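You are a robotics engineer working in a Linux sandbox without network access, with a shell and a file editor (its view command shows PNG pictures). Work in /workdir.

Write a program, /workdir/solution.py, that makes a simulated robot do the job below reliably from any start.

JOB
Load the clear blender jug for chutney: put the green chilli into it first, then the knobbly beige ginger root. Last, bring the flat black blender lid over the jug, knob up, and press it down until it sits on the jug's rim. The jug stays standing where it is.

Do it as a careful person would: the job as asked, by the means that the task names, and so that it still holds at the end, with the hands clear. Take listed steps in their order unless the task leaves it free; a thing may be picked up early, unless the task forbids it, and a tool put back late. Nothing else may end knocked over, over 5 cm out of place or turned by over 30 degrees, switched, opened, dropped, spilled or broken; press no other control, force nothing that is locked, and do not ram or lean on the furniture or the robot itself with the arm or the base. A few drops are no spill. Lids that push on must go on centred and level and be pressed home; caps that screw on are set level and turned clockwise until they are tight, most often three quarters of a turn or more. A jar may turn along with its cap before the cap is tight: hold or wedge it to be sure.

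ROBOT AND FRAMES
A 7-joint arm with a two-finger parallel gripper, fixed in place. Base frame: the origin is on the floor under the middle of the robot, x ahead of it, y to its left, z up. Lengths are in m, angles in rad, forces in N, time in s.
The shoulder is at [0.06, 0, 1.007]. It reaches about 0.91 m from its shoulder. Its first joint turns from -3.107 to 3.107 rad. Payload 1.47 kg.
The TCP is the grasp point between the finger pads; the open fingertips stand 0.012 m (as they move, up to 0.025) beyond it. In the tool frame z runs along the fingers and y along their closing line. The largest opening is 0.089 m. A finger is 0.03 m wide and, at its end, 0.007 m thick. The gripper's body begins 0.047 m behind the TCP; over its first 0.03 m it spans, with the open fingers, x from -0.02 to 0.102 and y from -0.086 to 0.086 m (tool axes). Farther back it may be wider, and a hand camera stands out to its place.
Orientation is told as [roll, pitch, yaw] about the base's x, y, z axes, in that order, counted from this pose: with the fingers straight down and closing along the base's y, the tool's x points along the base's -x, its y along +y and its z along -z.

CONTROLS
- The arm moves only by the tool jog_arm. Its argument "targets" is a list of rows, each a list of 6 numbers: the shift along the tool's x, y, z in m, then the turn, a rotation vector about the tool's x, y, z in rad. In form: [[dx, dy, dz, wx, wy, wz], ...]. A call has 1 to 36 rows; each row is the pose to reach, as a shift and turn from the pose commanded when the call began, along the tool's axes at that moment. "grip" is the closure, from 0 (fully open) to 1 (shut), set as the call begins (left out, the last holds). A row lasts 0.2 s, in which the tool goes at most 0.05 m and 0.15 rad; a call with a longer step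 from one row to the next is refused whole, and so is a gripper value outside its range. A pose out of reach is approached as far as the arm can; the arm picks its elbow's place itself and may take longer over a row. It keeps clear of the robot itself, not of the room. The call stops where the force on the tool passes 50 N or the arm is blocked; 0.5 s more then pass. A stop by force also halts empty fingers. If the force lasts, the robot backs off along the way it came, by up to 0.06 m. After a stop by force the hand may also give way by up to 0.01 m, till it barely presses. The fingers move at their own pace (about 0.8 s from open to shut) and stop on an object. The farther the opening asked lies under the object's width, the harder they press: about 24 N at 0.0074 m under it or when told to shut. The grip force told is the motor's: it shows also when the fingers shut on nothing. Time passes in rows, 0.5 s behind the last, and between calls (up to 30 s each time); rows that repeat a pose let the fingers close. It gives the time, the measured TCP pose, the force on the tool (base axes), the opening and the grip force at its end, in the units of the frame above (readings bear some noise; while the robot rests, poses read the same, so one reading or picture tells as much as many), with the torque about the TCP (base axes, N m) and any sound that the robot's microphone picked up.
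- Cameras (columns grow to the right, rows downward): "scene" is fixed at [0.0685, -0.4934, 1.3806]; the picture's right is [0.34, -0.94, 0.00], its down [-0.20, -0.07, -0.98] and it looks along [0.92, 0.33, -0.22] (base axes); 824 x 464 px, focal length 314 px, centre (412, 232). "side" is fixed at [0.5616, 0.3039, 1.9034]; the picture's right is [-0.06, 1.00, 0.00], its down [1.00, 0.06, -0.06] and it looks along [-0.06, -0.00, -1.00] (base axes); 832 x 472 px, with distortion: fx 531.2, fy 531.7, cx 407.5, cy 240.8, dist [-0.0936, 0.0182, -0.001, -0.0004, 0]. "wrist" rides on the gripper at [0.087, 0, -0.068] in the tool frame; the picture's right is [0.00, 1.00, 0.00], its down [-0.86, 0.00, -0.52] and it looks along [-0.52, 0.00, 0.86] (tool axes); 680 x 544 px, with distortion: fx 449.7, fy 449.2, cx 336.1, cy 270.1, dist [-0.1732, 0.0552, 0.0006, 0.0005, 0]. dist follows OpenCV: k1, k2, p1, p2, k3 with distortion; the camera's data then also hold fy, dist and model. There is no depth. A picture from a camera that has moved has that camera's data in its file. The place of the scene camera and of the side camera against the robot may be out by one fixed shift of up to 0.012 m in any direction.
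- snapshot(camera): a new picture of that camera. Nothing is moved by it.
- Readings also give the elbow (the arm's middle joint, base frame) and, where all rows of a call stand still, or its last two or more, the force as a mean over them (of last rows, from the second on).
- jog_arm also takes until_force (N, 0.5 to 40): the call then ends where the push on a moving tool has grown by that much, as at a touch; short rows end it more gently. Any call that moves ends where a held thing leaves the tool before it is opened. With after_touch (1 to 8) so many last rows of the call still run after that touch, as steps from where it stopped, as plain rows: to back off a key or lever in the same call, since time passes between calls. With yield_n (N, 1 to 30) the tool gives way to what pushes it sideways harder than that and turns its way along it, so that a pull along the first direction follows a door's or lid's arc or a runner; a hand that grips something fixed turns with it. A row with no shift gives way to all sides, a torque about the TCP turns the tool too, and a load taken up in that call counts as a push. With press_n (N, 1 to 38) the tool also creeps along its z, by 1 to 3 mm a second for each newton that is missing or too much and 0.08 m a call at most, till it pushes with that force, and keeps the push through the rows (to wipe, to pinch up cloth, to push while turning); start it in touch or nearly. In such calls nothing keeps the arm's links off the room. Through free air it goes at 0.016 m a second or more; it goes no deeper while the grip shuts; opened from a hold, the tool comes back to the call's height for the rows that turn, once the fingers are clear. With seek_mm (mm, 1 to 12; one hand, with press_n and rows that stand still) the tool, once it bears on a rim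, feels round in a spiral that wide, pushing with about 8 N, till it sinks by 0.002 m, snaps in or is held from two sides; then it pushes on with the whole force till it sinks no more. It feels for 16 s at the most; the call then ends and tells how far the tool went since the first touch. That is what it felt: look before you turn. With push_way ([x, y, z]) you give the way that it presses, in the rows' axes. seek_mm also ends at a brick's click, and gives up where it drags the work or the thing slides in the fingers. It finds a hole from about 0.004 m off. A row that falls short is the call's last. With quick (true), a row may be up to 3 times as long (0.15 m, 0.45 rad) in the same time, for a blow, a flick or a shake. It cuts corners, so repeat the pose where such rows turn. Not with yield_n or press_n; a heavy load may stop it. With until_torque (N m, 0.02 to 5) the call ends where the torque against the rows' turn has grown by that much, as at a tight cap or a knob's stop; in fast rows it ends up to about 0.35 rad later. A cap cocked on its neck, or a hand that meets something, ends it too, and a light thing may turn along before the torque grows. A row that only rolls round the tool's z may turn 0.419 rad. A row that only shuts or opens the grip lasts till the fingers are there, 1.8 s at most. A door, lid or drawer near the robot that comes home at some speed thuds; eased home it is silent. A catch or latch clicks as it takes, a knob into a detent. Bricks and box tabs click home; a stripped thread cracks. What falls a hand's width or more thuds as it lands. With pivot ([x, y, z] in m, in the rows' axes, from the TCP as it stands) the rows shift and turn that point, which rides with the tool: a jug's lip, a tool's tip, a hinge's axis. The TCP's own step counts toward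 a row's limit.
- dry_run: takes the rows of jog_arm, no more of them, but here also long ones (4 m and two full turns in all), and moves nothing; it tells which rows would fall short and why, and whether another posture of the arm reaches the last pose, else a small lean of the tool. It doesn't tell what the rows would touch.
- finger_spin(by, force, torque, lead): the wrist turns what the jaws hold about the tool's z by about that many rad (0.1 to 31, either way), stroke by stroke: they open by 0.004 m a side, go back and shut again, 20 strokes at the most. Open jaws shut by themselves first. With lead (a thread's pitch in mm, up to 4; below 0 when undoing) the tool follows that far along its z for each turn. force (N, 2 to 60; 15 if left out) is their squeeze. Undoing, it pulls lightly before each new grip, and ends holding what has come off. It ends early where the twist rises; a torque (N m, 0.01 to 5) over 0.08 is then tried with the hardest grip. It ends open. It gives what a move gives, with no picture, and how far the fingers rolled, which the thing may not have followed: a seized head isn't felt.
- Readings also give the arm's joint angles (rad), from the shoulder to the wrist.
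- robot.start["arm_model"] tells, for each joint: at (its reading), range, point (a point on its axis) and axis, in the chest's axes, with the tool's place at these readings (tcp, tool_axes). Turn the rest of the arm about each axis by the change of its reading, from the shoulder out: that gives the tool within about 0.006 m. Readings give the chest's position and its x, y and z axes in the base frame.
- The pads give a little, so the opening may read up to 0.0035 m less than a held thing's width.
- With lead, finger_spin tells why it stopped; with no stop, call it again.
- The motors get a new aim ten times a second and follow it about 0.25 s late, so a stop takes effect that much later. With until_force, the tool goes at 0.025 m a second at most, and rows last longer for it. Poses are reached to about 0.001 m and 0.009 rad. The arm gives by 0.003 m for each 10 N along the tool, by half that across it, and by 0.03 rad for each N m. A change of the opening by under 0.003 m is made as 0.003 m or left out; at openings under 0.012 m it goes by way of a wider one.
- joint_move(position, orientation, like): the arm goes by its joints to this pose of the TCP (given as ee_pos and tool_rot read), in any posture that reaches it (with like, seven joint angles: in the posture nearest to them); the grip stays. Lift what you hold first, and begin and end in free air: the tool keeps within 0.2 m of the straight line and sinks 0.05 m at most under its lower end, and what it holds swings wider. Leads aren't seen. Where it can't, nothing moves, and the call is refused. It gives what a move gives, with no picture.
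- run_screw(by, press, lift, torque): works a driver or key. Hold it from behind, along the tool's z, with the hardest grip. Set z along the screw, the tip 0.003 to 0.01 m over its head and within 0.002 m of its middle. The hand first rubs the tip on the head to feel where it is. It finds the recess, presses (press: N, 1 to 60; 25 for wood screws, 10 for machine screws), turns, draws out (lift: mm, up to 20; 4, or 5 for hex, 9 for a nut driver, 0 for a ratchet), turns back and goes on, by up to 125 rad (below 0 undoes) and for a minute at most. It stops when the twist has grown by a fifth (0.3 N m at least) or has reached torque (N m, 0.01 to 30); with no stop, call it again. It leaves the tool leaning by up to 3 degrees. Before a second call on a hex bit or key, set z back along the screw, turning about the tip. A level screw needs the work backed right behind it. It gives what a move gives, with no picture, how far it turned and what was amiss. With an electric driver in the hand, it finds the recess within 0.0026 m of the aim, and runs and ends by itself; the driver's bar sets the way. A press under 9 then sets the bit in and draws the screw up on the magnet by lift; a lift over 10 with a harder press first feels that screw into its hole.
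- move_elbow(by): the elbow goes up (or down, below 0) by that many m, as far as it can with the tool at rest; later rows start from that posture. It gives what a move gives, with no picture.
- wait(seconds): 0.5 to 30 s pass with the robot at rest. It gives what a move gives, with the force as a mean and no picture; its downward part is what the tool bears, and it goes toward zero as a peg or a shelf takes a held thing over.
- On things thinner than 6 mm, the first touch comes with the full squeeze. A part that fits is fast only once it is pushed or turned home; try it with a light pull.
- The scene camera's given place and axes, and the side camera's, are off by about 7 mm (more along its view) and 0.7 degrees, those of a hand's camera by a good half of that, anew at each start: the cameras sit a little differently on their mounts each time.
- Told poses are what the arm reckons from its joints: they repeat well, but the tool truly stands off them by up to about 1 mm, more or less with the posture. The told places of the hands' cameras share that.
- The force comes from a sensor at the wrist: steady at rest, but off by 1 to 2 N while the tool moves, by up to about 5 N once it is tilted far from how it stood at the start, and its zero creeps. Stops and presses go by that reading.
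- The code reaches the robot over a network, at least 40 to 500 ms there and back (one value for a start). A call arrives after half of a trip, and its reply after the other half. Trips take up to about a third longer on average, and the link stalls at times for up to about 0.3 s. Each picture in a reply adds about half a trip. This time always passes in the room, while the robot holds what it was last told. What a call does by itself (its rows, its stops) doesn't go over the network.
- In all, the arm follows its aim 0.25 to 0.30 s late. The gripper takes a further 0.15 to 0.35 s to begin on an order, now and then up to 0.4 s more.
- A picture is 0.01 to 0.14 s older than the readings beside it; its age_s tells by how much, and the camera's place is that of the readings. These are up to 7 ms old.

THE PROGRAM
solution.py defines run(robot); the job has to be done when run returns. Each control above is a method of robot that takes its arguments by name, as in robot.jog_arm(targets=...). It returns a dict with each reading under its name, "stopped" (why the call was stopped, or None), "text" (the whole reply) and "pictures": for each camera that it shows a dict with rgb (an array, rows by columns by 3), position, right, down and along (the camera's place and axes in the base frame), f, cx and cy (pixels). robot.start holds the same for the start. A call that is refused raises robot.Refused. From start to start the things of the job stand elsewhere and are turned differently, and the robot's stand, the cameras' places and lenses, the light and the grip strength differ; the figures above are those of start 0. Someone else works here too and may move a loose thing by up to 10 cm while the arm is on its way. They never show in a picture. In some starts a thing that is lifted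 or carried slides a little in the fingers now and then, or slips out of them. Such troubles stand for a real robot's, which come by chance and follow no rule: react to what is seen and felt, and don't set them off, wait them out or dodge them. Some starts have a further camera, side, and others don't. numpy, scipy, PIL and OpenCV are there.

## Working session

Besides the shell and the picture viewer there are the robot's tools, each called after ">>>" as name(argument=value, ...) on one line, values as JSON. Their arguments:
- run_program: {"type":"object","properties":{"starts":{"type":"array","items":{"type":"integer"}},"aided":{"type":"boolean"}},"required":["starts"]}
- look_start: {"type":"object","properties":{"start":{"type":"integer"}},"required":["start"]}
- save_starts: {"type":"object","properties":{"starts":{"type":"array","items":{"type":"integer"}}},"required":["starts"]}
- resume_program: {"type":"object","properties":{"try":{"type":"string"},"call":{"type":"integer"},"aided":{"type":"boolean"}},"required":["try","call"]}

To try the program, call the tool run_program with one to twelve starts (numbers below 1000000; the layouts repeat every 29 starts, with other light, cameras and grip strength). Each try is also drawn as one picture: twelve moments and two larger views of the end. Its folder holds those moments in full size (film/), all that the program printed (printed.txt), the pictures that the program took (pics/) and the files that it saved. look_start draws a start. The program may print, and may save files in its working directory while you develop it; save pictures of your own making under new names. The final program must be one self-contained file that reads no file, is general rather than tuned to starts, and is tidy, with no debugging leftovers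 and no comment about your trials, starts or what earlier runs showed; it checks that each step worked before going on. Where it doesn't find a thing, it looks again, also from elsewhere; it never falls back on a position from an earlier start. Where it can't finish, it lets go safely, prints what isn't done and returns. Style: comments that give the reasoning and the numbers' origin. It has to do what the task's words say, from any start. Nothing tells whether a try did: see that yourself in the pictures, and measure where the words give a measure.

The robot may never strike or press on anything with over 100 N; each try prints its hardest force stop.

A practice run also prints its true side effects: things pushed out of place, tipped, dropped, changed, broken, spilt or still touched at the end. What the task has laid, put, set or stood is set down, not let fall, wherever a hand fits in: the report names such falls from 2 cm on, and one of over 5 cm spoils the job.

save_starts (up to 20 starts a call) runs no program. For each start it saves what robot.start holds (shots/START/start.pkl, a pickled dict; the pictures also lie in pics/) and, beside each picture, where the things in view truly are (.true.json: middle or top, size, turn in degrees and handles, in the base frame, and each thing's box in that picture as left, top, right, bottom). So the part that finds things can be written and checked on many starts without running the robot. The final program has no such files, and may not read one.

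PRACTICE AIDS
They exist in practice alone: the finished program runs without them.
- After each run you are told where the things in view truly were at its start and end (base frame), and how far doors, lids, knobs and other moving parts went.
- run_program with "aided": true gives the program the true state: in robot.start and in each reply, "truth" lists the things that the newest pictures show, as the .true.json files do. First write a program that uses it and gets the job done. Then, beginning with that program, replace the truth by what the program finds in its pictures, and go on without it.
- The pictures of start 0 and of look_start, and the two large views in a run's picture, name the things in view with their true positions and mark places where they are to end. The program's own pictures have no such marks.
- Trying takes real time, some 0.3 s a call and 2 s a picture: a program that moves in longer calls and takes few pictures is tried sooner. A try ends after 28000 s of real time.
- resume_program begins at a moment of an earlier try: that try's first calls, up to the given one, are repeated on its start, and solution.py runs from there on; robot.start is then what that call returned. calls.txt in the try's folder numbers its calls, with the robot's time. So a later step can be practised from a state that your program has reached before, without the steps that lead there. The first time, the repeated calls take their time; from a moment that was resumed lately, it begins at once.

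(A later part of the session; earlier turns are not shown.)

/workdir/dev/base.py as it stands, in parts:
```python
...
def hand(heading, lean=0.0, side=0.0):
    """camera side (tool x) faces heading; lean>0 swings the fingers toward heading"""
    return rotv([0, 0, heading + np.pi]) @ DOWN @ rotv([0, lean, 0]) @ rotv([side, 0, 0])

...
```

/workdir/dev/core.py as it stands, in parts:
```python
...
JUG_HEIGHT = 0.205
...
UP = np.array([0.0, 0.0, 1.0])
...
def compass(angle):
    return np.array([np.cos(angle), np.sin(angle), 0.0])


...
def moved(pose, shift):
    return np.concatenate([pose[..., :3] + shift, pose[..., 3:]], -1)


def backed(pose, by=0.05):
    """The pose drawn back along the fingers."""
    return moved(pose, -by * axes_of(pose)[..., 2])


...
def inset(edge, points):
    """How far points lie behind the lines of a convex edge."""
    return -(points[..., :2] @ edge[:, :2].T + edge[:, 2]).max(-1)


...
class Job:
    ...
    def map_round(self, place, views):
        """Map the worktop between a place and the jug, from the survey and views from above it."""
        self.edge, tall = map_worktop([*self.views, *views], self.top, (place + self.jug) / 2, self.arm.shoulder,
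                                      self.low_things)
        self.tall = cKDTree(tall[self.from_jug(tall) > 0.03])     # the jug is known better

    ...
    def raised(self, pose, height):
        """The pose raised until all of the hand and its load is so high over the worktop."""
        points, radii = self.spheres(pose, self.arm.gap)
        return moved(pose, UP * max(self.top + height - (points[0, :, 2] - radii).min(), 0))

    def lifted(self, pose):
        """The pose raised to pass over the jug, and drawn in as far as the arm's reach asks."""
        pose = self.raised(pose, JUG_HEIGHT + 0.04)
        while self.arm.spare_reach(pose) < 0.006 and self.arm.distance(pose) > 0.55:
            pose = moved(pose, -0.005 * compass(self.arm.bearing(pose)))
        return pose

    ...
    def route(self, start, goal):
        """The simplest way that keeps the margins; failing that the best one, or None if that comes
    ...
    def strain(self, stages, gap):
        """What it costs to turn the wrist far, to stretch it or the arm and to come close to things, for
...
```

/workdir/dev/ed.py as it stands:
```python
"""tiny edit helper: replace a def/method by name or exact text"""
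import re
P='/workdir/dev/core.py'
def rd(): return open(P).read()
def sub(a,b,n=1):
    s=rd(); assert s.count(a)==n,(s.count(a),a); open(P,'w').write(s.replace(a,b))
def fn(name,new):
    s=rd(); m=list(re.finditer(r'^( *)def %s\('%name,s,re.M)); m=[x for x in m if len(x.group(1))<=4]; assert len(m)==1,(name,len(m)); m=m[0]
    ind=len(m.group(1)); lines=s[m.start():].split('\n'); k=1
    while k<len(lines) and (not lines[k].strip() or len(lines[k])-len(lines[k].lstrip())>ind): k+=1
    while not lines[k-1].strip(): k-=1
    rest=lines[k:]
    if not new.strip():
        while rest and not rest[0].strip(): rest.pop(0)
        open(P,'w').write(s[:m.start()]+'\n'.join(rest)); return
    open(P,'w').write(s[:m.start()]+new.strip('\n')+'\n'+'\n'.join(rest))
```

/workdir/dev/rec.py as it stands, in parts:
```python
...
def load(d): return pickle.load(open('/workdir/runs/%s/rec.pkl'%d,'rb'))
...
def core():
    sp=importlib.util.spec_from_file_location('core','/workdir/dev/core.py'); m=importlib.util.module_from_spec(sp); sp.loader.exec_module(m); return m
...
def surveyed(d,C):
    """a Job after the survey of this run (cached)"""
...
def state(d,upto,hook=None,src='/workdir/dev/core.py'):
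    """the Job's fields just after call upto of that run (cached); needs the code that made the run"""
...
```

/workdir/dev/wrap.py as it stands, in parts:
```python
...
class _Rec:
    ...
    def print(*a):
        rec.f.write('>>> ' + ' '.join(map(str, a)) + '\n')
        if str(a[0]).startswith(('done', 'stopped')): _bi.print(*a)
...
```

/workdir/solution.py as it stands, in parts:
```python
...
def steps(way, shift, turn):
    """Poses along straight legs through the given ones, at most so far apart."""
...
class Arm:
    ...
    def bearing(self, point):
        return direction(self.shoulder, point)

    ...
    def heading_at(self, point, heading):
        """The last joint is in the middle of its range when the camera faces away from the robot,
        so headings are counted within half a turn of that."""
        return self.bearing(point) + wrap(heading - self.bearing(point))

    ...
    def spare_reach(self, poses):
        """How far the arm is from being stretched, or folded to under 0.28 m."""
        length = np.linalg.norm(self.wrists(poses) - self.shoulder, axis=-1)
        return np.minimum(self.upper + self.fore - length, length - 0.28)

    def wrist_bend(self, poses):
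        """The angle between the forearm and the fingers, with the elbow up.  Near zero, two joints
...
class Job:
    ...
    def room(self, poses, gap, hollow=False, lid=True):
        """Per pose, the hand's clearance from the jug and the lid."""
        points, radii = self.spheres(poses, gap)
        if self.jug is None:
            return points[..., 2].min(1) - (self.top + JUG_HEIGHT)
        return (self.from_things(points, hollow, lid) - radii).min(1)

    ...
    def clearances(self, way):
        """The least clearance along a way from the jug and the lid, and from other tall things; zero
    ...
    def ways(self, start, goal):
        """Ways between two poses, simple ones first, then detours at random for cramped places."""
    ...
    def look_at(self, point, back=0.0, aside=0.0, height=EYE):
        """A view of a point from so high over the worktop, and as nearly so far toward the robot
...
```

>>> run_program(starts=[120,121,122,123,124,125,126,127,128], aided=false)

```text
start 120: the program ran to its end; ended at 177 s after 89 calls; force stops 0; side effects: none; picture: runs/054_start120/film.png
truly, at the start (base frame, m): chilli middle [0.416, 0.2, 0.81], turned 146.0 degrees; blender jug middle [0.555, 0.308, 0.903], turned -45.0 degrees; ginger root middle [0.29, 0.393, 0.814], turned 119.0 degrees; blender lid middle [0.679, 0.021, 0.819], turned 111.0 degrees
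truly, at the end (base frame, m): chilli middle [0.547, 0.335, 0.852], turned -180.0 degrees; blender jug middle [0.555, 0.308, 0.903], turned -45.0 degrees; ginger root middle [0.532, 0.322, 0.856], turned 22.0 degrees; blender lid middle [0.536, 0.325, 1.012], turned 143.0 degrees; tongs middle [0.735, 0.276, 0.815], turned -42.0 degrees; oil spoon middle [0.718, 0.364, 0.807], turned 127.0 degrees; right burner knob middle [0.574, 0.54, 0.881], turned to 0.0 degrees (shut 0.0, open 170.0)
truly, parts that move: right burner knob turns from 0 (shut) to 170 (open) degrees: 0 at the start, 0 to 0 on the way, 0 at the end; middle burner knob turns from 0 (shut) to 170 (open) degrees: 0 at the start, 0 to 0 on the way, 0 at the end; right pot cupboard door turns from 0 (shut) to 108 (open) degrees: 0 at the start, 0 to 0 on the way, 0 at the end; left pot cupboard door turns from 0 (shut) to 108 (open) degrees: 0 at the start, 0 to 0 on the way, 0 at the end; top right drawers drawer slides from 0 (shut) to 475 (open) mm: 0 at the start, 0 to 0 on the way, 0 at the end; second right drawers drawer slides from 0 (shut) to 475 (open) mm: 0 at the start, 0 to 0 on the way, 0 at the end
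the chilli is in the jug
the ginger is in the jug
the lid sits on the jug's rim
done: the chilli and the ginger are in the jug and its lid is on

start 121: the program ran to its end; ended at 197 s after 90 calls; force stops 0; side effects: none; picture: runs/054_start121/film.png
truly, at the start (base frame, m): chilli middle [0.409, 0.226, 0.81], turned -8.0 degrees; blender jug middle [0.402, 0.462, 0.903], turned 134.0 degrees; ginger root middle [0.271, 0.354, 0.814], turned -85.0 degrees; blender lid middle [0.648, 0.023, 0.819], turned 92.0 degrees
truly, at the end (base frame, m): chilli middle [0.431, 0.444, 0.853], turned 26.0 degrees; blender jug middle [0.402, 0.462, 0.903], turned 134.0 degrees; ginger root middle [0.409, 0.456, 0.851], turned -135.0 degrees; blender lid middle [0.419, 0.444, 1.012], turned 141.0 degrees; right burner knob middle [0.539, 0.575, 0.881], turned to 0.0 degrees (shut 0.0, open 170.0); tongs middle [0.7, 0.311, 0.815], turned -42.0 degrees; oil spoon middle [0.682, 0.4, 0.807], turned 127.0 degrees
truly, parts that move: right burner knob turns from 0 (shut) to 170 (open) degrees: 0 at the start, 0 to 0 on the way, 0 at the end; middle burner knob turns from 0 (shut) to 170 (open) degrees: 0 at the start, 0 to 0 on the way, 0 at the end; right pot cupboard door turns from 0 (shut) to 108 (open) degrees: 0 at the start, 0 to 0 on the way, 0 at the end; left pot cupboard door turns from 0 (shut) to 108 (open) degrees: 0 at the start, 0 to 0 on the way, 0 at the end; top right drawers drawer slides from 0 (shut) to 475 (open) mm: 0 at the start, 0 to 0 on the way, 0 at the end; second right drawers drawer slides from 0 (shut) to 475 (open) mm: 0 at the start, 0 to 0 on the way, 0 at the end
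the chilli is in the jug
the ginger is in the jug
the lid sits on the jug's rim
done: the chilli and the ginger are in the jug and its lid is on

start 122: the program ran to its end; ended at 211 s after 98 calls; force stops 0; side effects: none; picture: runs/054_start122/film.png
truly, at the start (base frame, m): chilli middle [0.423, 0.19, 0.81], turned 143.0 degrees; blender jug middle [0.577, 0.267, 0.903], turned -48.0 degrees; ginger root middle [0.454, 0.424, 0.814], turned -83.0 degrees; blender lid middle [0.652, 0.03, 0.819], turned 158.0 degrees
truly, at the end (base frame, m): chilli middle [0.571, 0.26, 0.856], turned 178.0 degrees; blender jug middle [0.577, 0.267, 0.903], turned -48.0 degrees; ginger root middle [0.547, 0.292, 0.847], turned 32.0 degrees; blender lid middle [0.561, 0.285, 1.012], turned -175.0 degrees; tongs middle [0.735, 0.276, 0.815], turned -42.0 degrees
truly, parts that move: right burner knob turns from 0 (shut) to 170 (open) degrees: 0 at the start, 0 to 0 on the way, 0 at the end; middle burner knob turns from 0 (shut) to 170 (open) degrees: 0 at the start, 0 to 0 on the way, 0 at the end; right pot cupboard door turns from 0 (shut) to 108 (open) degrees: 0 at the start, 0 to 0 on the way, 0 at the end; left pot cupboard door turns from 0 (shut) to 108 (open) degrees: 0 at the start, 0 to 0 on the way, 0 at the end; top right drawers drawer slides from 0 (shut) to 475 (open) mm: 0 at the start, 0 to 0 on the way, 0 at the end; second right drawers drawer slides from 0 (shut) to 475 (open) mm: 0 at the start, 0 to 0 on the way, 0 at the end
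the chilli is in the jug
a move was stopped: stopped in row 3: the held thing left the tool; the commanded pose is now the measured one
the ginger is in the jug
the lid sits on the jug's rim
done: the chilli and the ginger are in the jug and its lid is on

start 123: the program ran to its end; ended at 232 s after 117 calls; force stops 0; side effects: none; picture: runs/054_start123/film.png
truly, at the start (base frame, m): chilli middle [0.462, 0.26, 0.81], turned 139.0 degrees; blender jug middle [0.59, 0.343, 0.903], turned -45.0 degrees; ginger root middle [0.35, 0.649, 0.814], turned -160.0 degrees; blender lid middle [0.667, 0.083, 0.819], turned 165.0 degrees
truly, at the end (base frame, m): chilli middle [0.581, 0.364, 0.851], turned -172.0 degrees; blender jug middle [0.59, 0.343, 0.903], turned -45.0 degrees; ginger root middle [0.566, 0.333, 0.856], turned -179.0 degrees; blender lid middle [0.573, 0.36, 1.012], turned -161.0 degrees; tongs middle [0.771, 0.311, 0.815], turned -42.0 degrees; oil spoon middle [0.753, 0.4, 0.807], turned 127.0 degrees; right burner knob middle [0.61, 0.575, 0.881], turned to 0.0 degrees (shut 0.0, open 170.0)
truly, parts that move: right burner knob turns from 0 (shut) to 170 (open) degrees: 0 at the start, 0 to 0 on the way, 0 at the end; middle burner knob turns from 0 (shut) to 170 (open) degrees: 0 at the start, 0 to 0 on the way, 0 at the end; left pot cupboard door turns from 0 (shut) to 108 (open) degrees: 0 at the start, 0 to 0 on the way, 0 at the end; right pot cupboard door turns from 0 (shut) to 108 (open) degrees: 0 at the start, 0 to 0 on the way, 0 at the end; left burner knob turns from 0 (shut) to 170 (open) degrees: 0 at the start, 0 to 0 on the way, 0 at the end; top right drawers drawer slides from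 0 (shut) to 475 (open) mm: 0 at the start, 0 to 0 on the way, 0 at the end; second right drawers drawer slides from 0 (shut) to 475 (open) mm: 0 at the start, 0 to 0 on the way, 0 at the end
the chilli is in the jug
a move was stopped: stopped in row 3: the held thing left the tool; the commanded pose is now the measured one
a move was stopped: stopped in row 5: the held thing left the tool; the commanded pose is now the measured one
the ginger is in the jug
the lid sits on the jug's rim
done: the chilli and the ginger are in the jug and its lid is on

start 124: the program ran to its end; ended at 182 s after 89 calls; force stops 0; side effects: none; picture: runs/054_start124/film.png
truly, at the start (base frame, m): chilli middle [0.395, 0.397, 0.81], turned -61.0 degrees; blender jug middle [0.59, 0.343, 0.903], turned -45.0 degrees; ginger root middle [0.276, 0.489, 0.814], turned -70.0 degrees; blender lid middle [0.718, 0.037, 0.819], turned 124.0 degrees
truly, at the end (base frame, m): chilli middle [0.579, 0.372, 0.851], turned -165.0 degrees; blender jug middle [0.59, 0.343, 0.903], turned -45.0 degrees; ginger root middle [0.566, 0.359, 0.857], turned -163.0 degrees; blender lid middle [0.572, 0.359, 1.012], turned 156.0 degrees; tongs middle [0.771, 0.311, 0.815], turned -42.0 degrees; oil spoon middle [0.753, 0.4, 0.807], turned 127.0 degrees; right burner knob middle [0.61, 0.575, 0.881], turned to 0.0 degrees (shut 0.0, open 170.0)
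truly, parts that move: right burner knob turns from 0 (shut) to 170 (open) degrees: 0 at the start, 0 to 0 on the way, 0 at the end; middle burner knob turns from 0 (shut) to 170 (open) degrees: 0 at the start, 0 to 0 on the way, 0 at the end; left pot cupboard door turns from 0 (shut) to 108 (open) degrees: 0 at the start, 0 to 0 on the way, 0 at the end; left burner knob turns from 0 (shut) to 170 (open) degrees: 0 at the start, 0 to 0 on the way, 0 at the end; top right drawers drawer slides from 0 (shut) to 475 (open) mm: 0 at the start, 0 to 0 on the way, 0 at the end; second right drawers drawer slides from 0 (shut) to 475 (open) mm: 0 at the start, 0 to 0 on the way, 0 at the end; right pot cupboard door turns from 0 (shut) to 108 (open) degrees: 0 at the start, 0 to 0 on the way, 0 at the end
the chilli is in the jug
the ginger is in the jug
the lid sits on the jug's rim
done: the chilli and the ginger are in the jug and its lid is on

start 125: the program ran to its end; ended at 183 s after 104 calls; force stops 0; side effects: none; picture: runs/054_start125/film.png
truly, at the start (base frame, m): chilli middle [0.537, 0.166, 0.81], turned 124.0 degrees; blender jug middle [0.59, 0.343, 0.903], turned -45.0 degrees; ginger root middle [0.314, 0.453, 0.814], turned 160.0 degrees; blender lid middle [0.701, 0.051, 0.819], turned -179.0 degrees
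truly, at the end (base frame, m): chilli middle [0.578, 0.346, 0.852], turned 162.0 degrees; blender jug middle [0.59, 0.343, 0.903], turned -45.0 degrees; ginger root middle [0.568, 0.373, 0.85], turned -166.0 degrees; blender lid middle [0.572, 0.36, 1.012], turned -158.0 degrees; tongs middle [0.771, 0.311, 0.815], turned -42.0 degrees; oil spoon middle [0.753, 0.4, 0.807], turned 127.0 degrees; right burner knob middle [0.61, 0.575, 0.881], turned to 0.0 degrees (shut 0.0, open 170.0)
truly, parts that move: right burner knob turns from 0 (shut) to 170 (open) degrees: 0 at the start, 0 to 0 on the way, 0 at the end; middle burner knob turns from 0 (shut) to 170 (open) degrees: 0 at the start, 0 to 0 on the way, 0 at the end; right pot cupboard door turns from 0 (shut) to 108 (open) degrees: 0 at the start, 0 to 0 on the way, 0 at the end; left pot cupboard door turns from 0 (shut) to 108 (open) degrees: 0 at the start, 0 to 0 on the way, 0 at the end; left burner knob turns from 0 (shut) to 170 (open) degrees: 0 at the start, 0 to 0 on the way, 0 at the end; top right drawers drawer slides from 0 (shut) to 475 (open) mm: 0 at the start, 0 to 0 on the way, 0 at the end; second right drawers drawer slides from 0 (shut) to 475 (open) mm: 0 at the start, 0 to 0 on the way, 0 at the end
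the chilli is in the jug
the ginger is in the jug
a move was stopped: stopped in row 3: the held thing left the tool; the commanded pose is now the measured one
the lid sits on the jug's rim
done: the chilli and the ginger are in the jug and its lid is on

start 126: the program ran to its end; ended at 159 s after 88 calls; force stops 0; side effects: none; picture: runs/054_start126/film.png
truly, at the start (base frame, m): chilli middle [0.459, 0.146, 0.809], turned -14.0 degrees; blender jug middle [0.555, 0.308, 0.903], turned -45.0 degrees; ginger root middle [0.344, 0.354, 0.814], turned 2.0 degrees; blender lid middle [0.666, 0.068, 0.819], turned -163.0 degrees
truly, at the end (base frame, m): chilli middle [0.543, 0.337, 0.853], turned 12.0 degrees; blender jug middle [0.555, 0.308, 0.903], turned -45.0 degrees; ginger root middle [0.525, 0.329, 0.856], turned 33.0 degrees; blender lid middle [0.536, 0.325, 1.012], turned -135.0 degrees; tongs middle [0.735, 0.276, 0.815], turned -42.0 degrees; oil spoon middle [0.718, 0.364, 0.807], turned 127.0 degrees; right burner knob middle [0.574, 0.54, 0.881], turned to 0.0 degrees (shut 0.0, open 170.0)
truly, parts that move: right burner knob turns from 0 (shut) to 170 (open) degrees: 0 at the start, 0 to 0 on the way, 0 at the end; middle burner knob turns from 0 (shut) to 170 (open) degrees: 0 at the start, 0 to 0 on the way, 0 at the end; right pot cupboard door turns from 0 (shut) to 108 (open) degrees: 0 at the start, 0 to 0 on the way, 0 at the end; left pot cupboard door turns from 0 (shut) to 108 (open) degrees: 0 at the start, 0 to 0 on the way, 0 at the end; top right drawers drawer slides from 0 (shut) to 475 (open) mm: 0 at the start, 0 to 0 on the way, 0 at the end; second right drawers drawer slides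 from 0 (shut) to 475 (open) mm: 0 at the start, 0 to 0 on the way, 0 at the end; kitchen scale tare button slides from 0 (shut) to 2 (open) mm: -0 at the start, -0 to -0 on the way, -0 at the end
the chilli is in the jug
the ginger is in the jug
the lid sits on the jug's rim
done: the chilli and the ginger are in the jug and its lid is on

start 127: the program ran to its end; ended at 221 s after 117 calls; force stops 0; side effects: none; picture: runs/054_start127/film.png
truly, at the start (base frame, m): chilli middle [0.484, 0.185, 0.81], turned 113.0 degrees; blender jug middle [0.509, 0.33, 0.903], turned 134.0 degrees; ginger root middle [0.279, 0.477, 0.814], turned 143.0 degrees; blender lid middle [0.672, 0.156, 0.819], turned 51.0 degrees
truly, at the end (base frame, m): chilli middle [0.534, 0.318, 0.851], turned -166.0 degrees; blender jug middle [0.509, 0.33, 0.903], turned 134.0 degrees; ginger root middle [0.511, 0.323, 0.855], turned 43.0 degrees; blender lid middle [0.525, 0.312, 1.012], turned 75.0 degrees
truly, parts that move: right burner knob turns from 0 (shut) to 170 (open) degrees: 0 at the start, 0 to 0 on the way, 0 at the end; middle burner knob turns from 0 (shut) to 170 (open) degrees: 0 at the start, 0 to 0 on the way, 0 at the end; right pot cupboard door turns from 0 (shut) to 108 (open) degrees: 0 at the start, 0 to 0 on the way, 0 at the end; left pot cupboard door turns from 0 (shut) to 108 (open) degrees: 0 at the start, 0 to 0 on the way, 0 at the end; left burner knob turns from 0 (shut) to 170 (open) degrees: 0 at the start, 0 to 0 on the way, 0 at the end; top right drawers drawer slides from 0 (shut) to 475 (open) mm: 0 at the start, 0 to 0 on the way, 0 at the end
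the chilli is in the jug
a move was stopped: stopped in row 5: the held thing left the tool; the commanded pose is now the measured one
the ginger is in the jug
the jug may have been moved
the lid sits on the jug's rim
done: the chilli and the ginger are in the jug and its lid is on

start 128: the program ran to its end; ended at 172 s after 84 calls; force stops 0; side effects: none; picture: runs/054_start128/film.png
truly, at the start (base frame, m): chilli middle [0.32, 0.393, 0.81], turned 127.0 degrees; blender jug middle [0.555, 0.378, 0.903], turned -45.0 degrees; ginger root middle [0.26, 0.675, 0.814], turned -93.0 degrees; blender lid middle [0.644, 0.105, 0.819], turned 170.0 degrees
truly, at the end (base frame, m): chilli middle [0.547, 0.399, 0.852], turned 5.0 degrees; blender jug middle [0.555, 0.378, 0.903], turned -45.0 degrees; ginger root middle [0.527, 0.38, 0.852], turned 121.0 degrees; blender lid middle [0.644, 0.105, 0.819], turned 170.0 degrees; right burner knob middle [0.575, 0.611, 0.881], turned to 0.0 degrees (shut 0.0, open 170.0); oil spoon middle [0.718, 0.435, 0.807], turned 127.0 degrees; tongs middle [0.735, 0.346, 0.815], turned -42.0 degrees; wooden spatula middle [0.8, 0.525, 0.869], turned -133.0 degrees; iron turner middle [0.754, 0.67, 0.968], turned -100.0 degrees; lid middle [0.873, 0.501, 0.94], turned -27.0 degrees; steel oil bowl middle [0.781, 0.546, 0.831], turned -45.0 degrees; iron dosa pan middle [0.713, 0.742, 0.954], turned -56.0 degrees; oil jar middle [0.873, 0.501, 0.874], turned -27.0 degrees; ragi dosa middle [0.712, 0.747, 0.946], its own corners [[0.626, 0.791, 0.946], [0.653, 0.671, 0.946], [0.787, 0.688, 0.946], [0.778, 0.816, 0.946]], 100% lying open; low pan support middle [0.708, 0.746, 0.925], turned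 0.0 degrees; drip tray middle [0.708, 0.746, 0.905], turned -25.0 degrees
truly, parts that move: right burner knob turns from 0 (shut) to 170 (open) degrees: 0 at the start, 0 to 0 on the way, 0 at the end; middle burner knob turns from 0 (shut) to 170 (open) degrees: 0 at the start, 0 to 0 on the way, 0 at the end; left pot cupboard door turns from 0 (shut) to 108 (open) degrees: 0 at the start, 0 to 0 on the way, 0 at the end; left burner knob turns from 0 (shut) to 170 (open) degrees: 0 at the start, 0 to 0 on the way, 0 at the end
the chilli is in the jug
there is no clear way for the hand
there is no clear way for the hand
there is no clear way for the hand
there is no clear way for the hand
there is no clear way for the hand
there is no clear way for the hand
there is no clear way for the hand
there is no clear way for the hand
there is no clear way for the hand
there is no clear way for the hand
there is no clear way for the hand
there is no clear way for the hand
there is no clear way for the hand
there is no clear way for the hand
there is no clear way for the hand
there is no clear way for the hand
there is no clear way for the hand
there is no clear way for the hand
there is no clear way for the hand
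there is no clear way for the hand
there is no clear way for the hand
there is no clear way for the hand
there is no clear way for the hand
stopped, because the ginger couldn't be put into the jug; not done: put the ginger into the jug, press the lid onto the jug
```

View /workdir/runs/054_start128/film.png

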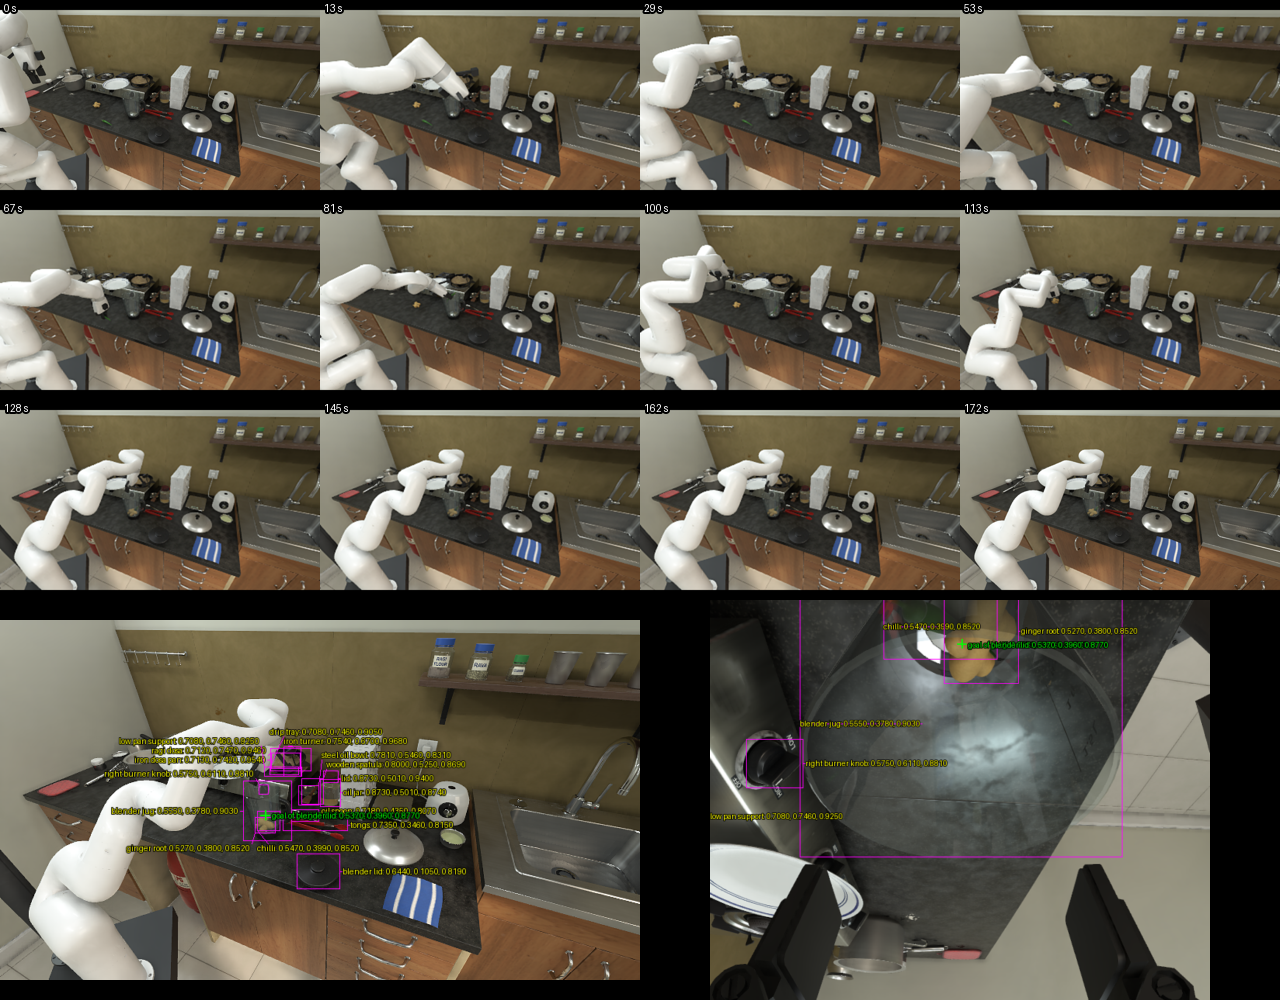

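```bash
cd /workdir/runs/054_start128 && sed -n 36,84p calls.txt | tr '\n' ';' ; cat /workdir/dev/rec.py; cd /workdir; cat dev/core.py dev/wrap.py > solution.py
```

```text
36 83.8 s jog_arm;37 85.3 s jog_arm;38 87.9 s jog_arm;39 90.7 s joint_move;40 90.9 s snapshot;41 94.3 s jog_arm;42 94.5 s snapshot;43 98.7 s dry_run;44 99.6 s jog_arm;45 101.8 s jog_arm;46 103.0 s jog_arm;47 103.2 s snapshot;48 107.5 s jog_arm;49 107.7 s snapshot;50 109.9 s jog_arm;51 111.3 s jog_arm;52 112.9 s dry_run;53 113.5 s dry_run;54 121.0 s jog_arm;55 121.2 s snapshot;56 125.4 s jog_arm;57 126.8 s jog_arm;58 128.1 s jog_arm;59 129.5 s jog_arm;60 131.2 s wait;61 133.0 s wait;62 134.7 s wait;63 136.4 s wait;64 138.2 s wait;65 139.9 s wait;66 141.7 s wait;67 143.4 s wait;68 145.1 s wait;69 146.8 s wait;70 148.6 s wait;71 150.3 s wait;72 152.1 s wait;73 153.8 s wait;74 155.5 s wait;75 157.2 s wait;76 159.0 s wait;77 160.7 s wait;78 162.4 s wait;79 164.2 s wait;80 165.9 s wait;81 167.7 s wait;82 169.4 s wait;83 171.1 s wait;84 172.3 s jog_arm;import pickle,glob,sys,numpy as np
def load(d): return pickle.load(open('/workdir/runs/%s/rec.pkl'%d,'rb'))
import cv2
sys.path.insert(0,'/workdir')
def pic(r,n): return r['log'][n-1][2]['pictures']['wrist']
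def show(items,out,cols=3,scale=0.75):
    ims=[]
    for d,n in items:
        im=pic(load(d) if isinstance(d,str) else d,n)['rgb'].copy()
        im=np.ascontiguousarray((255*(im/255.)**0.7).astype(np.uint8))
        cv2.putText(im,'%s %d'%(d if isinstance(d,str) else '',n),(5,20),0,0.7,(255,255,0),2); ims.append(im)
    grid(ims,out,cols,scale)
def grid(ims,out,cols=3,scale=0.75):
    ims=[cv2.resize(i,None,fx=scale,fy=scale,interpolation=cv2.INTER_AREA) for i in ims]
    while len(ims)%cols: ims.append(np.zeros_like(ims[0]))
    cv2.imwrite('/workdir/v/'+out,np.vstack([np.hstack(ims[i:i+cols]) for i in range(0,len(ims),cols)])[...,::-1])
import importlib.util
def core():
    sp=importlib.util.spec_from_file_location('core','/workdir/dev/core.py'); m=importlib.util.module_from_spec(sp); sp.loader.exec_module(m); return m
class Refused(Exception): pass
class Replay:
    """feeds recorded replies to the program"""
    Refused=Refused
    def __init__(s,r): s.start=r['start']; s.log=r['log']; s.n=0
    def __getattr__(s,name):
        def call(**kw):
            n,k,rep=s.log[s.n]; s.n+=1
            assert n==name,(s.n,n,name)
            if isinstance(rep,str): raise Refused(rep)
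            return rep
        return call
def surveyed(d,C):
    """a Job after the survey of this run (cached)"""
    import os
    r=load(d); rb=Replay(r); job=C.Job(rb); f='/workdir/runs/%s/survey.pkl'%d
    if os.path.exists(f):
        job.__dict__.update(pickle.load(open(f,'rb'))); job.views=[view(C,r,job,i+1) for i,l in enumerate(r['log']) if l[0]=='snapshot' and i<17]
    else:
        job.survey(0); pickle.dump({k:getattr(job,k) for k in ('mount','top','grey','jug','handle','places')},open(f,'wb'))
    return r,job
def view(C,r,job,n):
    k=n-2
    while isinstance(r['log'][k][2],str) or 'ee_pos' not in r['log'][k][2]: k-=1
    job.arm.note(r['log'][k][2])
    return C.View(pic(r,n),job.arm.pose,job.arm.gap,job.mount)
def truth(r,n,name):
    for t in r['log'][n-1][2].get('truth') or []:
        if t['name']==name: return t
class Stop(BaseException): pass
def state(d,upto,hook=None,src='/workdir/dev/core.py'):
    """the Job's fields just after call upto of that run (cached); needs the code that made the run"""
    import os,types
    f='/workdir/runs/%s/state%d.pkl'%(d,upto); r=load(d)
    if not os.path.exists(f):
        m=types.ModuleType('m'); exec(open(src).read()+(open(hook).read() if hook else ''),m.__dict__); m.print=lambda *a:None
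        r2=dict(r); r2['log']=r['log'][:upto]+[('stop',0,0)]; rb=Replay(r2); rb.truth={}; job=m.Job(rb); m.Job=lambda robot:job
        try: m.run(rb)
        except (AssertionError,TypeError) as e: assert rb.n>=upto,(rb.n,e)
        pickle.dump({k:v for k,v in job.__dict__.items() if k not in('robot','arm','views')},open(f,'wb'))
    C=core(); r,job=surveyed(d,C); job.__dict__.update(pickle.load(open(f,'rb')))
    k=upto-1
    while isinstance(r['log'][k][2],str) or 'ee_pos' not in r['log'][k][2]: k-=1
    job.arm.note(r['log'][k][2])
    class Fake:
        Refused=Refused
        def dry_run(s,**k): return {}
    job.arm.robot=Fake()
    return C,r,job
```

>>> run_program(starts=[128], aided=true)

```text
start 128: the program ran to its end; ended at 174 s after 89 calls; force stops 0; side effects: none; picture: runs/055_start128/film.png
truly, at the start (base frame, m): chilli middle [0.32, 0.393, 0.81], turned 127.0 degrees; blender jug middle [0.555, 0.378, 0.903], turned -45.0 degrees; ginger root middle [0.26, 0.675, 0.814], turned -93.0 degrees; blender lid middle [0.644, 0.105, 0.819], turned 170.0 degrees
truly, at the end (base frame, m): chilli middle [0.53, 0.405, 0.853], turned 98.0 degrees; blender jug middle [0.555, 0.378, 0.903], turned -45.0 degrees; ginger root middle [0.535, 0.376, 0.852], turned 166.0 degrees; blender lid middle [0.538, 0.397, 1.012], turned -160.0 degrees; tongs middle [0.735, 0.346, 0.815], turned -42.0 degrees; oil spoon middle [0.718, 0.435, 0.807], turned 127.0 degrees; right burner knob middle [0.575, 0.611, 0.881], turned to 0.0 degrees (shut 0.0, open 170.0)
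truly, parts that move: right burner knob turns from 0 (shut) to 170 (open) degrees: 0 at the start, 0 to 0 on the way, 0 at the end; middle burner knob turns from 0 (shut) to 170 (open) degrees: 0 at the start, 0 to 0 on the way, 0 at the end; left pot cupboard door turns from 0 (shut) to 108 (open) degrees: 0 at the start, 0 to 0 on the way, 0 at the end; left burner knob turns from 0 (shut) to 170 (open) degrees: 0 at the start, 0 to 0 on the way, 0 at the end; top right drawers drawer slides from 0 (shut) to 475 (open) mm: 0 at the start, 0 to 0 on the way, 0 at the end; right pot cupboard door turns from 0 (shut) to 108 (open) degrees: 0 at the start, 0 to 0 on the way, 0 at the end; second right drawers drawer slides from 0 (shut) to 475 (open) mm: 0 at the start, 0 to 0 on the way, 0 at the end
done: the chilli and the ginger are in the jug and its lid is on
```

```bash
cd /workdir && cp dev/core_v11.py solution.py && cd dev && cat ../runs/054_start128/pics/055_wrist.json | head -c 900; echo; cat > t27.py <<'EOF'
from rec import *
import json
from scipy.spatial.transform import Rotation
C,r,job=state('055_start128',58)
j=json.load(open('/workdir/runs/054_start128/pics/055_wrist.json'))
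cam=np.column_stack([j['right'],j['down'],j['along']])
ct=np.column_stack([[0,1,0],[-0.856,0,-0.517],[-0.517,0,0.856]])
tool=Rotation.from_matrix(cam@ct.T).as_matrix()
pos=np.array(j['position'])-tool@C.CAMERA
ro,le,ya=Rotation.from_matrix(tool@C.FINGERS_DOWN).as_euler('xyz')
arm=job.arm
arm.pose=np.r_[pos,ro,le,arm.heading_at(pos,ya-np.pi)]; arm.gap=0.089; job.load=None
print(arm.pose,'turn',arm.pose[5]-arm.bearing(pos),'reach',arm.spare_reach(arm.pose),'bend',arm.wrist_bend(arm.pose))
goals=[]
job.go=lambda g:(goals.append(g),1/0)
try: job.look_at(job.jug,height=0.44)
except ZeroDivisionError: pass
g=goals[0]; print(g)
for k,w in enumerate(job.ways(arm.pose,g)):
    p=C.steps([arm.pose,*w],0.012,0.06)
    print(k,len(w),job.clearances([arm.pose,*w]),'reach %.4f'%arm.spare_reach(p).min(),'room %.3f'%job.room(p,0.089).min())
    if k>8: break
pickle.dump((arm.pose,g),open('stuck.pkl','wb'))
EOF
python t27.py
```

```text
cat: ../runs/054_start128/pics/055_wrist.json: No such file or directory
Traceback (most recent call last):
  File "<string>", line 1759, in run
  File "<string>", line 1503, in put_in
  File "<string>", line 1464, in drop_food
  File "<string>", line 813, in set_gap
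  File "/workdir/dev/rec.py", line 28, in call
    assert n==name,(s.n,n,name)
           ^^^^^^^
AssertionError: (59, 'stop', 'jog_arm')

During handling of the above exception, another exception occurred:

Traceback (most recent call last):
  File "/workdir/dev/t27.py", line 4, in <module>
    C,r,job=state('055_start128',58)
            ~~~~~^^^^^^^^^^^^^^^^^^^
  File "/workdir/dev/rec.py", line 57, in state
    try: m.run(rb)
         ~~~~~^^^^
  File "<string>", line 1764, in run
  File "<string>", line 1737, in withdraw
  File "<string>", line 1714, in let_go
  File "<string>", line 826, in rest
  File "/workdir/dev/rec.py", line 27, in call
    n,k,rep=s.log[s.n]; s.n+=1
            ~~~~~^^^^^
IndexError: list index out of range
```

```bash
cd /workdir/dev && ls ../runs/054_start128/pics | tail -4; sed -i 's/except (AssertionError,TypeError) as e/except (AssertionError,TypeError,IndexError) as e/' rec.py; f=$(ls ../runs/054_start128/pics/*wrist.json | tail -1); sed -i "s#/workdir/runs/054_start128/pics/055_wrist.json#$f#" t27.py; python t27.py
```

```text
063_wrist.json
063_wrist.png
071_wrist.json
071_wrist.png
[ 0.53984323  0.39882271  1.06726314  0.00280699 -0.34722006 -0.70198906] turn -1.3954178536867192 reach 0.006602433012392717 bend 1.8016102935877383
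[0.5020915  0.36678357 1.14004638 0.         0.484      0.6925409 ]
0 1 [0. 0.] reach 0.0012 room 0.048
1 2 [0. 0.] reach 0.0012 room 0.046
2 2 [0. 0.] reach 0.0012 room 0.048
3 3 [0. 0.] reach 0.0012 room 0.046
4 3 [0. 0.] reach -0.0394 room 0.057
5 4 [0. 0.] reach 0.0008 room 0.046
6 5 [0. 0.] reach -0.0394 room 0.057
7 1 [0. 0.] reach 0.0012 room 0.048
8 1 [0. 0.] reach 0.0012 room 0.048
9 1 [0. 0.] reach 0.0012 room 0.048
```

```bash
cd /workdir/dev && cat > e14.py <<'EOF'
from ed import *
fn('ways','''
    def ways(self, start, goal):
        """Ways between two poses, simple ones first, then detours at random for cramped places."""
        back, ahead = backed(start, 0.08), backed(goal, 0.08)
        yield from ([goal], [self.lifted(start), goal], [self.lifted(goal), goal],
                    [self.lifted(start), self.lifted(goal), goal],
                    [back, self.lifted(back), goal], [self.lifted(start), self.lifted(ahead), ahead, goal],
                    [back, self.lifted(back), self.lifted(ahead), ahead, goal])
        random = np.random.default_rng(0)

        def detour(pose):
            """From a low pose a little aside, then up, leaning so that the arm reaches there.  From a
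            high one toward the robot, as a stretched arm has no reach to spare for turning the hand."""
            if pose[2] > self.top + JUG_HEIGHT:
                inward = -random.uniform(0, 0.1) * compass(self.arm.bearing(pose))
                return [moved(self.lifted(pose), inward + random.uniform(0, 0.02) * UP)]
            aside = pose + random.uniform([-0.06, -0.06, 0, 0, 0, -0.3], [0.06, 0.06, 0.1, 0, 0.3, 0.3])
            lean, heading = random.uniform([-0.2, 0], [0.9, 1])
            return [aside, self.lifted(np.r_[aside[:3], 0, lean, start[5] + heading * (goal[5] - start[5])])]

        for _ in range(60):
            yield [*detour(start), *detour(goal)[::-1], goal]
''')
EOF
python e14.py; python t27.py
cat > t28.py <<'EOF'
# fuzz: from every pose the hand can be left in, is there a way to the next look?
from rec import *
import itertools,time
from multiprocessing import Pool
def one(d):
    C=core(); r,job=surveyed(d,C); arm=job.arm; rnd=np.random.default_rng(1)
    job.low_things=[]; job.map_round(job.jug,[])
    class Got(Exception): pass
    def go(g): raise Got(g)
    job.go=go
    def goal(*a,**k):
        try: job.look_at(*a,**k)
        except Got as e: return e.args[0]
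    goals=[goal(job.jug,height=0.44)]+[goal(p) for p in job.places.values()]+[goal(job.jug,0.08,0.1,0.46)]
    b=arm.bearing(job.jug); bad=[];n=0
    arm.gap=0.089
    # hover poses over the jug
    for turn,lean in itertools.product(np.linspace(-2.8,2.8,9),(-0.35,-0.15,0.1,0.35,0.75,1.2)):
        for dz in (0.0,0.02):
            p=np.r_[job.jug[:2]+rnd.uniform(-.02,.02,2),job.top,0,lean,b+turn]
            p=job.raised(p,C.JUG_HEIGHT+0.02+dz)
            if arm.spare_reach(p)<0.006: continue
            g=goals[rnd.integers(len(goals))] if dz else goals[0]; n+=1
            if job.route(p,g) is None: bad.append(('hover',np.round(p,3),round(turn,1),round(float(arm.spare_reach(p)),3)))
    # backed grasp poses anywhere on the worktop
    k=0
    while k<120:
        pl=arm.shoulder+rnd.uniform(0.35,0.85)*C.compass(rnd.uniform(-0.2,1.5)); pl[2]=job.top+0.01
        if C.inset(job.edge,pl)<0.02: continue
        p=np.r_[pl[:2],job.top+0.025,rnd.choice([0,0,-.2,.2]),rnd.uniform(-0.6,1.05),arm.bearing(pl)+rnd.uniform(-2.8,2.8)]
        arm.gap=rnd.choice([0.0,0.035,0.06])
        if not np.isfinite(job.strain([p[None],C.backed(p[None])],arm.gap))[0]: continue
        k+=1;n+=1; p=C.backed(p)
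        if job.route(p,goal(pl)) is None: bad.append(('grasp',np.round(p,3),round(float(p[5]-arm.bearing(p)),1),round(float(arm.spare_reach(p)),3),job.route(goal(pl),p) is not None))
    return d,n,bad
if __name__=='__main__':
    ds=['055_start128','052_start102','052_start104','052_start101','050_start106','050_start107','050_start103']
    with Pool(7) as P:
        for d,n,bad in P.map(one,ds):
            print(d,n,len(bad))
            for x in bad[:6]: print('   ',x)
EOF
nproc; time OMP_NUM_THREADS=1 python t28.py
```

```text
[ 0.53984323  0.39882271  1.06726314  0.00280699 -0.34722006 -0.70198906] turn -1.3954178536867192 reach 0.006602433012392717 bend 1.8016102935877383
[0.5020915  0.36678357 1.14004638 0.         0.484      0.6925409 ]
0 1 [0. 0.] reach 0.0012 room 0.048
1 2 [0. 0.] reach 0.0012 room 0.046
2 2 [0. 0.] reach 0.0012 room 0.048
3 3 [0. 0.] reach 0.0012 room 0.046
4 3 [0. 0.] reach -0.0394 room 0.057
5 4 [0. 0.] reach 0.0008 room 0.046
6 5 [0. 0.] reach -0.0394 room 0.057
7 3 [0.025 0.01 ] reach 0.0155 room 0.047
8 3 [0.025 0.01 ] reach 0.0155 room 0.049
9 3 [0.025 0.01 ] reach 0.0144 room 0.050
2
055_start128 193 0
052_start102 182 0
052_start104 183 0
052_start101 185 0
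050_start106 218 0
050_start107 202 0
050_start103 202 0
real	1m10.617s
user	2m9.305s
sys	0m9.215s
```

```bash
cd /workdir/dev && cp core.py core_v12.py && cp core_v11.py core.py && OMP_NUM_THREADS=1 python t28.py | cut -c1-150; cp core_v12.py core.py; cat > hook_turn.py <<'EOF'


_plan_drops = Job.plan_drops
def _forced(self, name, gap):
    options = _plan_drops(self, name, gap)
    if name == 'ginger':
        options = [(c + 0.2 * abs(p[0][5] - self.arm.bearing(self.jug) + 1.4) + 0.3 * abs(p[0][4] + 0.35), p) for c, p in options]
    return options
Job.plan_drops = _forced
EOF
cat core.py hook_turn.py wrap.py > ../solution.py
```

```text
055_start128 193 1
    ('hover', array([ 0.55 ,  0.391,  1.061,  0.   , -0.35 ,  2.093]), np.float64(1.4), 0.009)
052_start102 182 4
    ('hover', array([ 0.589,  0.335,  1.039,  0.   ,  0.1  , -2.264]), np.float64(-2.8), 0.008)
    ('hover', array([ 0.617,  0.313,  1.041,  0.   , -0.35 ,  1.936]), np.float64(1.4), 0.008)
    ('hover', array([ 0.604,  0.315,  1.061,  0.   , -0.35 ,  1.936]), np.float64(1.4), 0.008)
    ('hover', array([ 0.619,  0.326,  1.06 ,  0.   , -0.15 ,  3.336]), np.float64(2.8), 0.04)
052_start104 183 3
    ('hover', array([ 0.51 ,  0.447,  1.041,  0.   , -0.35 , -0.592]), np.float64(-1.4), 0.007)
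    ('hover', array([ 0.494,  0.449,  1.061,  0.   , -0.35 ,  2.208]), np.float64(1.4), 0.01)
    ('hover', array([0.503, 0.441, 1.039, 0.   , 0.1  , 3.608]), np.float64(2.8), 0.009)
052_start101 185 0
050_start106 218 0
050_start107 202 0
050_start103 202 0
```

>>> run_program(starts=[128,120], aided=true)

```text
start 128: the program ran to its end; ended at 190 s after 99 calls; force stops 0; side effects: none; picture: runs/056_start128/film.png
truly, at the start (base frame, m): chilli middle [0.32, 0.393, 0.81], turned 127.0 degrees; blender jug middle [0.555, 0.378, 0.903], turned -45.0 degrees; ginger root middle [0.26, 0.675, 0.814], turned -93.0 degrees; blender lid middle [0.644, 0.105, 0.819], turned 170.0 degrees
truly, at the end (base frame, m): chilli middle [0.551, 0.417, 0.856], turned -13.0 degrees; blender jug middle [0.555, 0.378, 0.903], turned -45.0 degrees; ginger root middle [0.537, 0.385, 0.846], turned -4.0 degrees; blender lid middle [0.536, 0.394, 1.012], turned -160.0 degrees; tongs middle [0.735, 0.346, 0.815], turned -42.0 degrees; oil spoon middle [0.718, 0.435, 0.807], turned 127.0 degrees; right burner knob middle [0.575, 0.611, 0.881], turned to 0.0 degrees (shut 0.0, open 170.0)
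truly, parts that move: right burner knob turns from 0 (shut) to 170 (open) degrees: 0 at the start, 0 to 0 on the way, 0 at the end; middle burner knob turns from 0 (shut) to 170 (open) degrees: 0 at the start, 0 to 0 on the way, 0 at the end; left pot cupboard door turns from 0 (shut) to 108 (open) degrees: 0 at the start, 0 to 0 on the way, 0 at the end; left burner knob turns from 0 (shut) to 170 (open) degrees: 0 at the start, 0 to 0 on the way, 0 at the end; top right drawers drawer slides from 0 (shut) to 475 (open) mm: 0 at the start, 0 to 0 on the way, 0 at the end; right pot cupboard door turns from 0 (shut) to 108 (open) degrees: 0 at the start, 0 to 0 on the way, 0 at the end; second right drawers drawer slides from 0 (shut) to 475 (open) mm: 0 at the start, 0 to 0 on the way, 0 at the end
done: the chilli and the ginger are in the jug and its lid is on

start 120: the program ran to its end; ended at 174 s after 89 calls; force stops 0; side effects: none; picture: runs/056_start120/film.png
truly, at the start (base frame, m): chilli middle [0.416, 0.2, 0.81], turned 146.0 degrees; blender jug middle [0.555, 0.308, 0.903], turned -45.0 degrees; ginger root middle [0.29, 0.393, 0.814], turned 119.0 degrees; blender lid middle [0.679, 0.021, 0.819], turned 111.0 degrees
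truly, at the end (base frame, m): chilli middle [0.545, 0.321, 0.851], turned 155.0 degrees; blender jug middle [0.555, 0.308, 0.903], turned -45.0 degrees; ginger root middle [0.521, 0.315, 0.852], turned -47.0 degrees; blender lid middle [0.536, 0.326, 1.012], turned 142.0 degrees; tongs middle [0.735, 0.276, 0.815], turned -42.0 degrees; oil spoon middle [0.718, 0.364, 0.807], turned 127.0 degrees; right burner knob middle [0.574, 0.54, 0.881], turned to 0.0 degrees (shut 0.0, open 170.0)
truly, parts that move: right burner knob turns from 0 (shut) to 170 (open) degrees: 0 at the start, 0 to 0 on the way, 0 at the end; middle burner knob turns from 0 (shut) to 170 (open) degrees: 0 at the start, 0 to 0 on the way, 0 at the end; right pot cupboard door turns from 0 (shut) to 108 (open) degrees: 0 at the start, 0 to 0 on the way, 0 at the end; left pot cupboard door turns from 0 (shut) to 108 (open) degrees: 0 at the start, 0 to 0 on the way, 0 at the end; top right drawers drawer slides from 0 (shut) to 475 (open) mm: 0 at the start, 0 to 0 on the way, 0 at the end; second right drawers drawer slides from 0 (shut) to 475 (open) mm: 0 at the start, 0 to 0 on the way, 0 at the end
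done: the chilli and the ginger are in the jug and its lid is on
```

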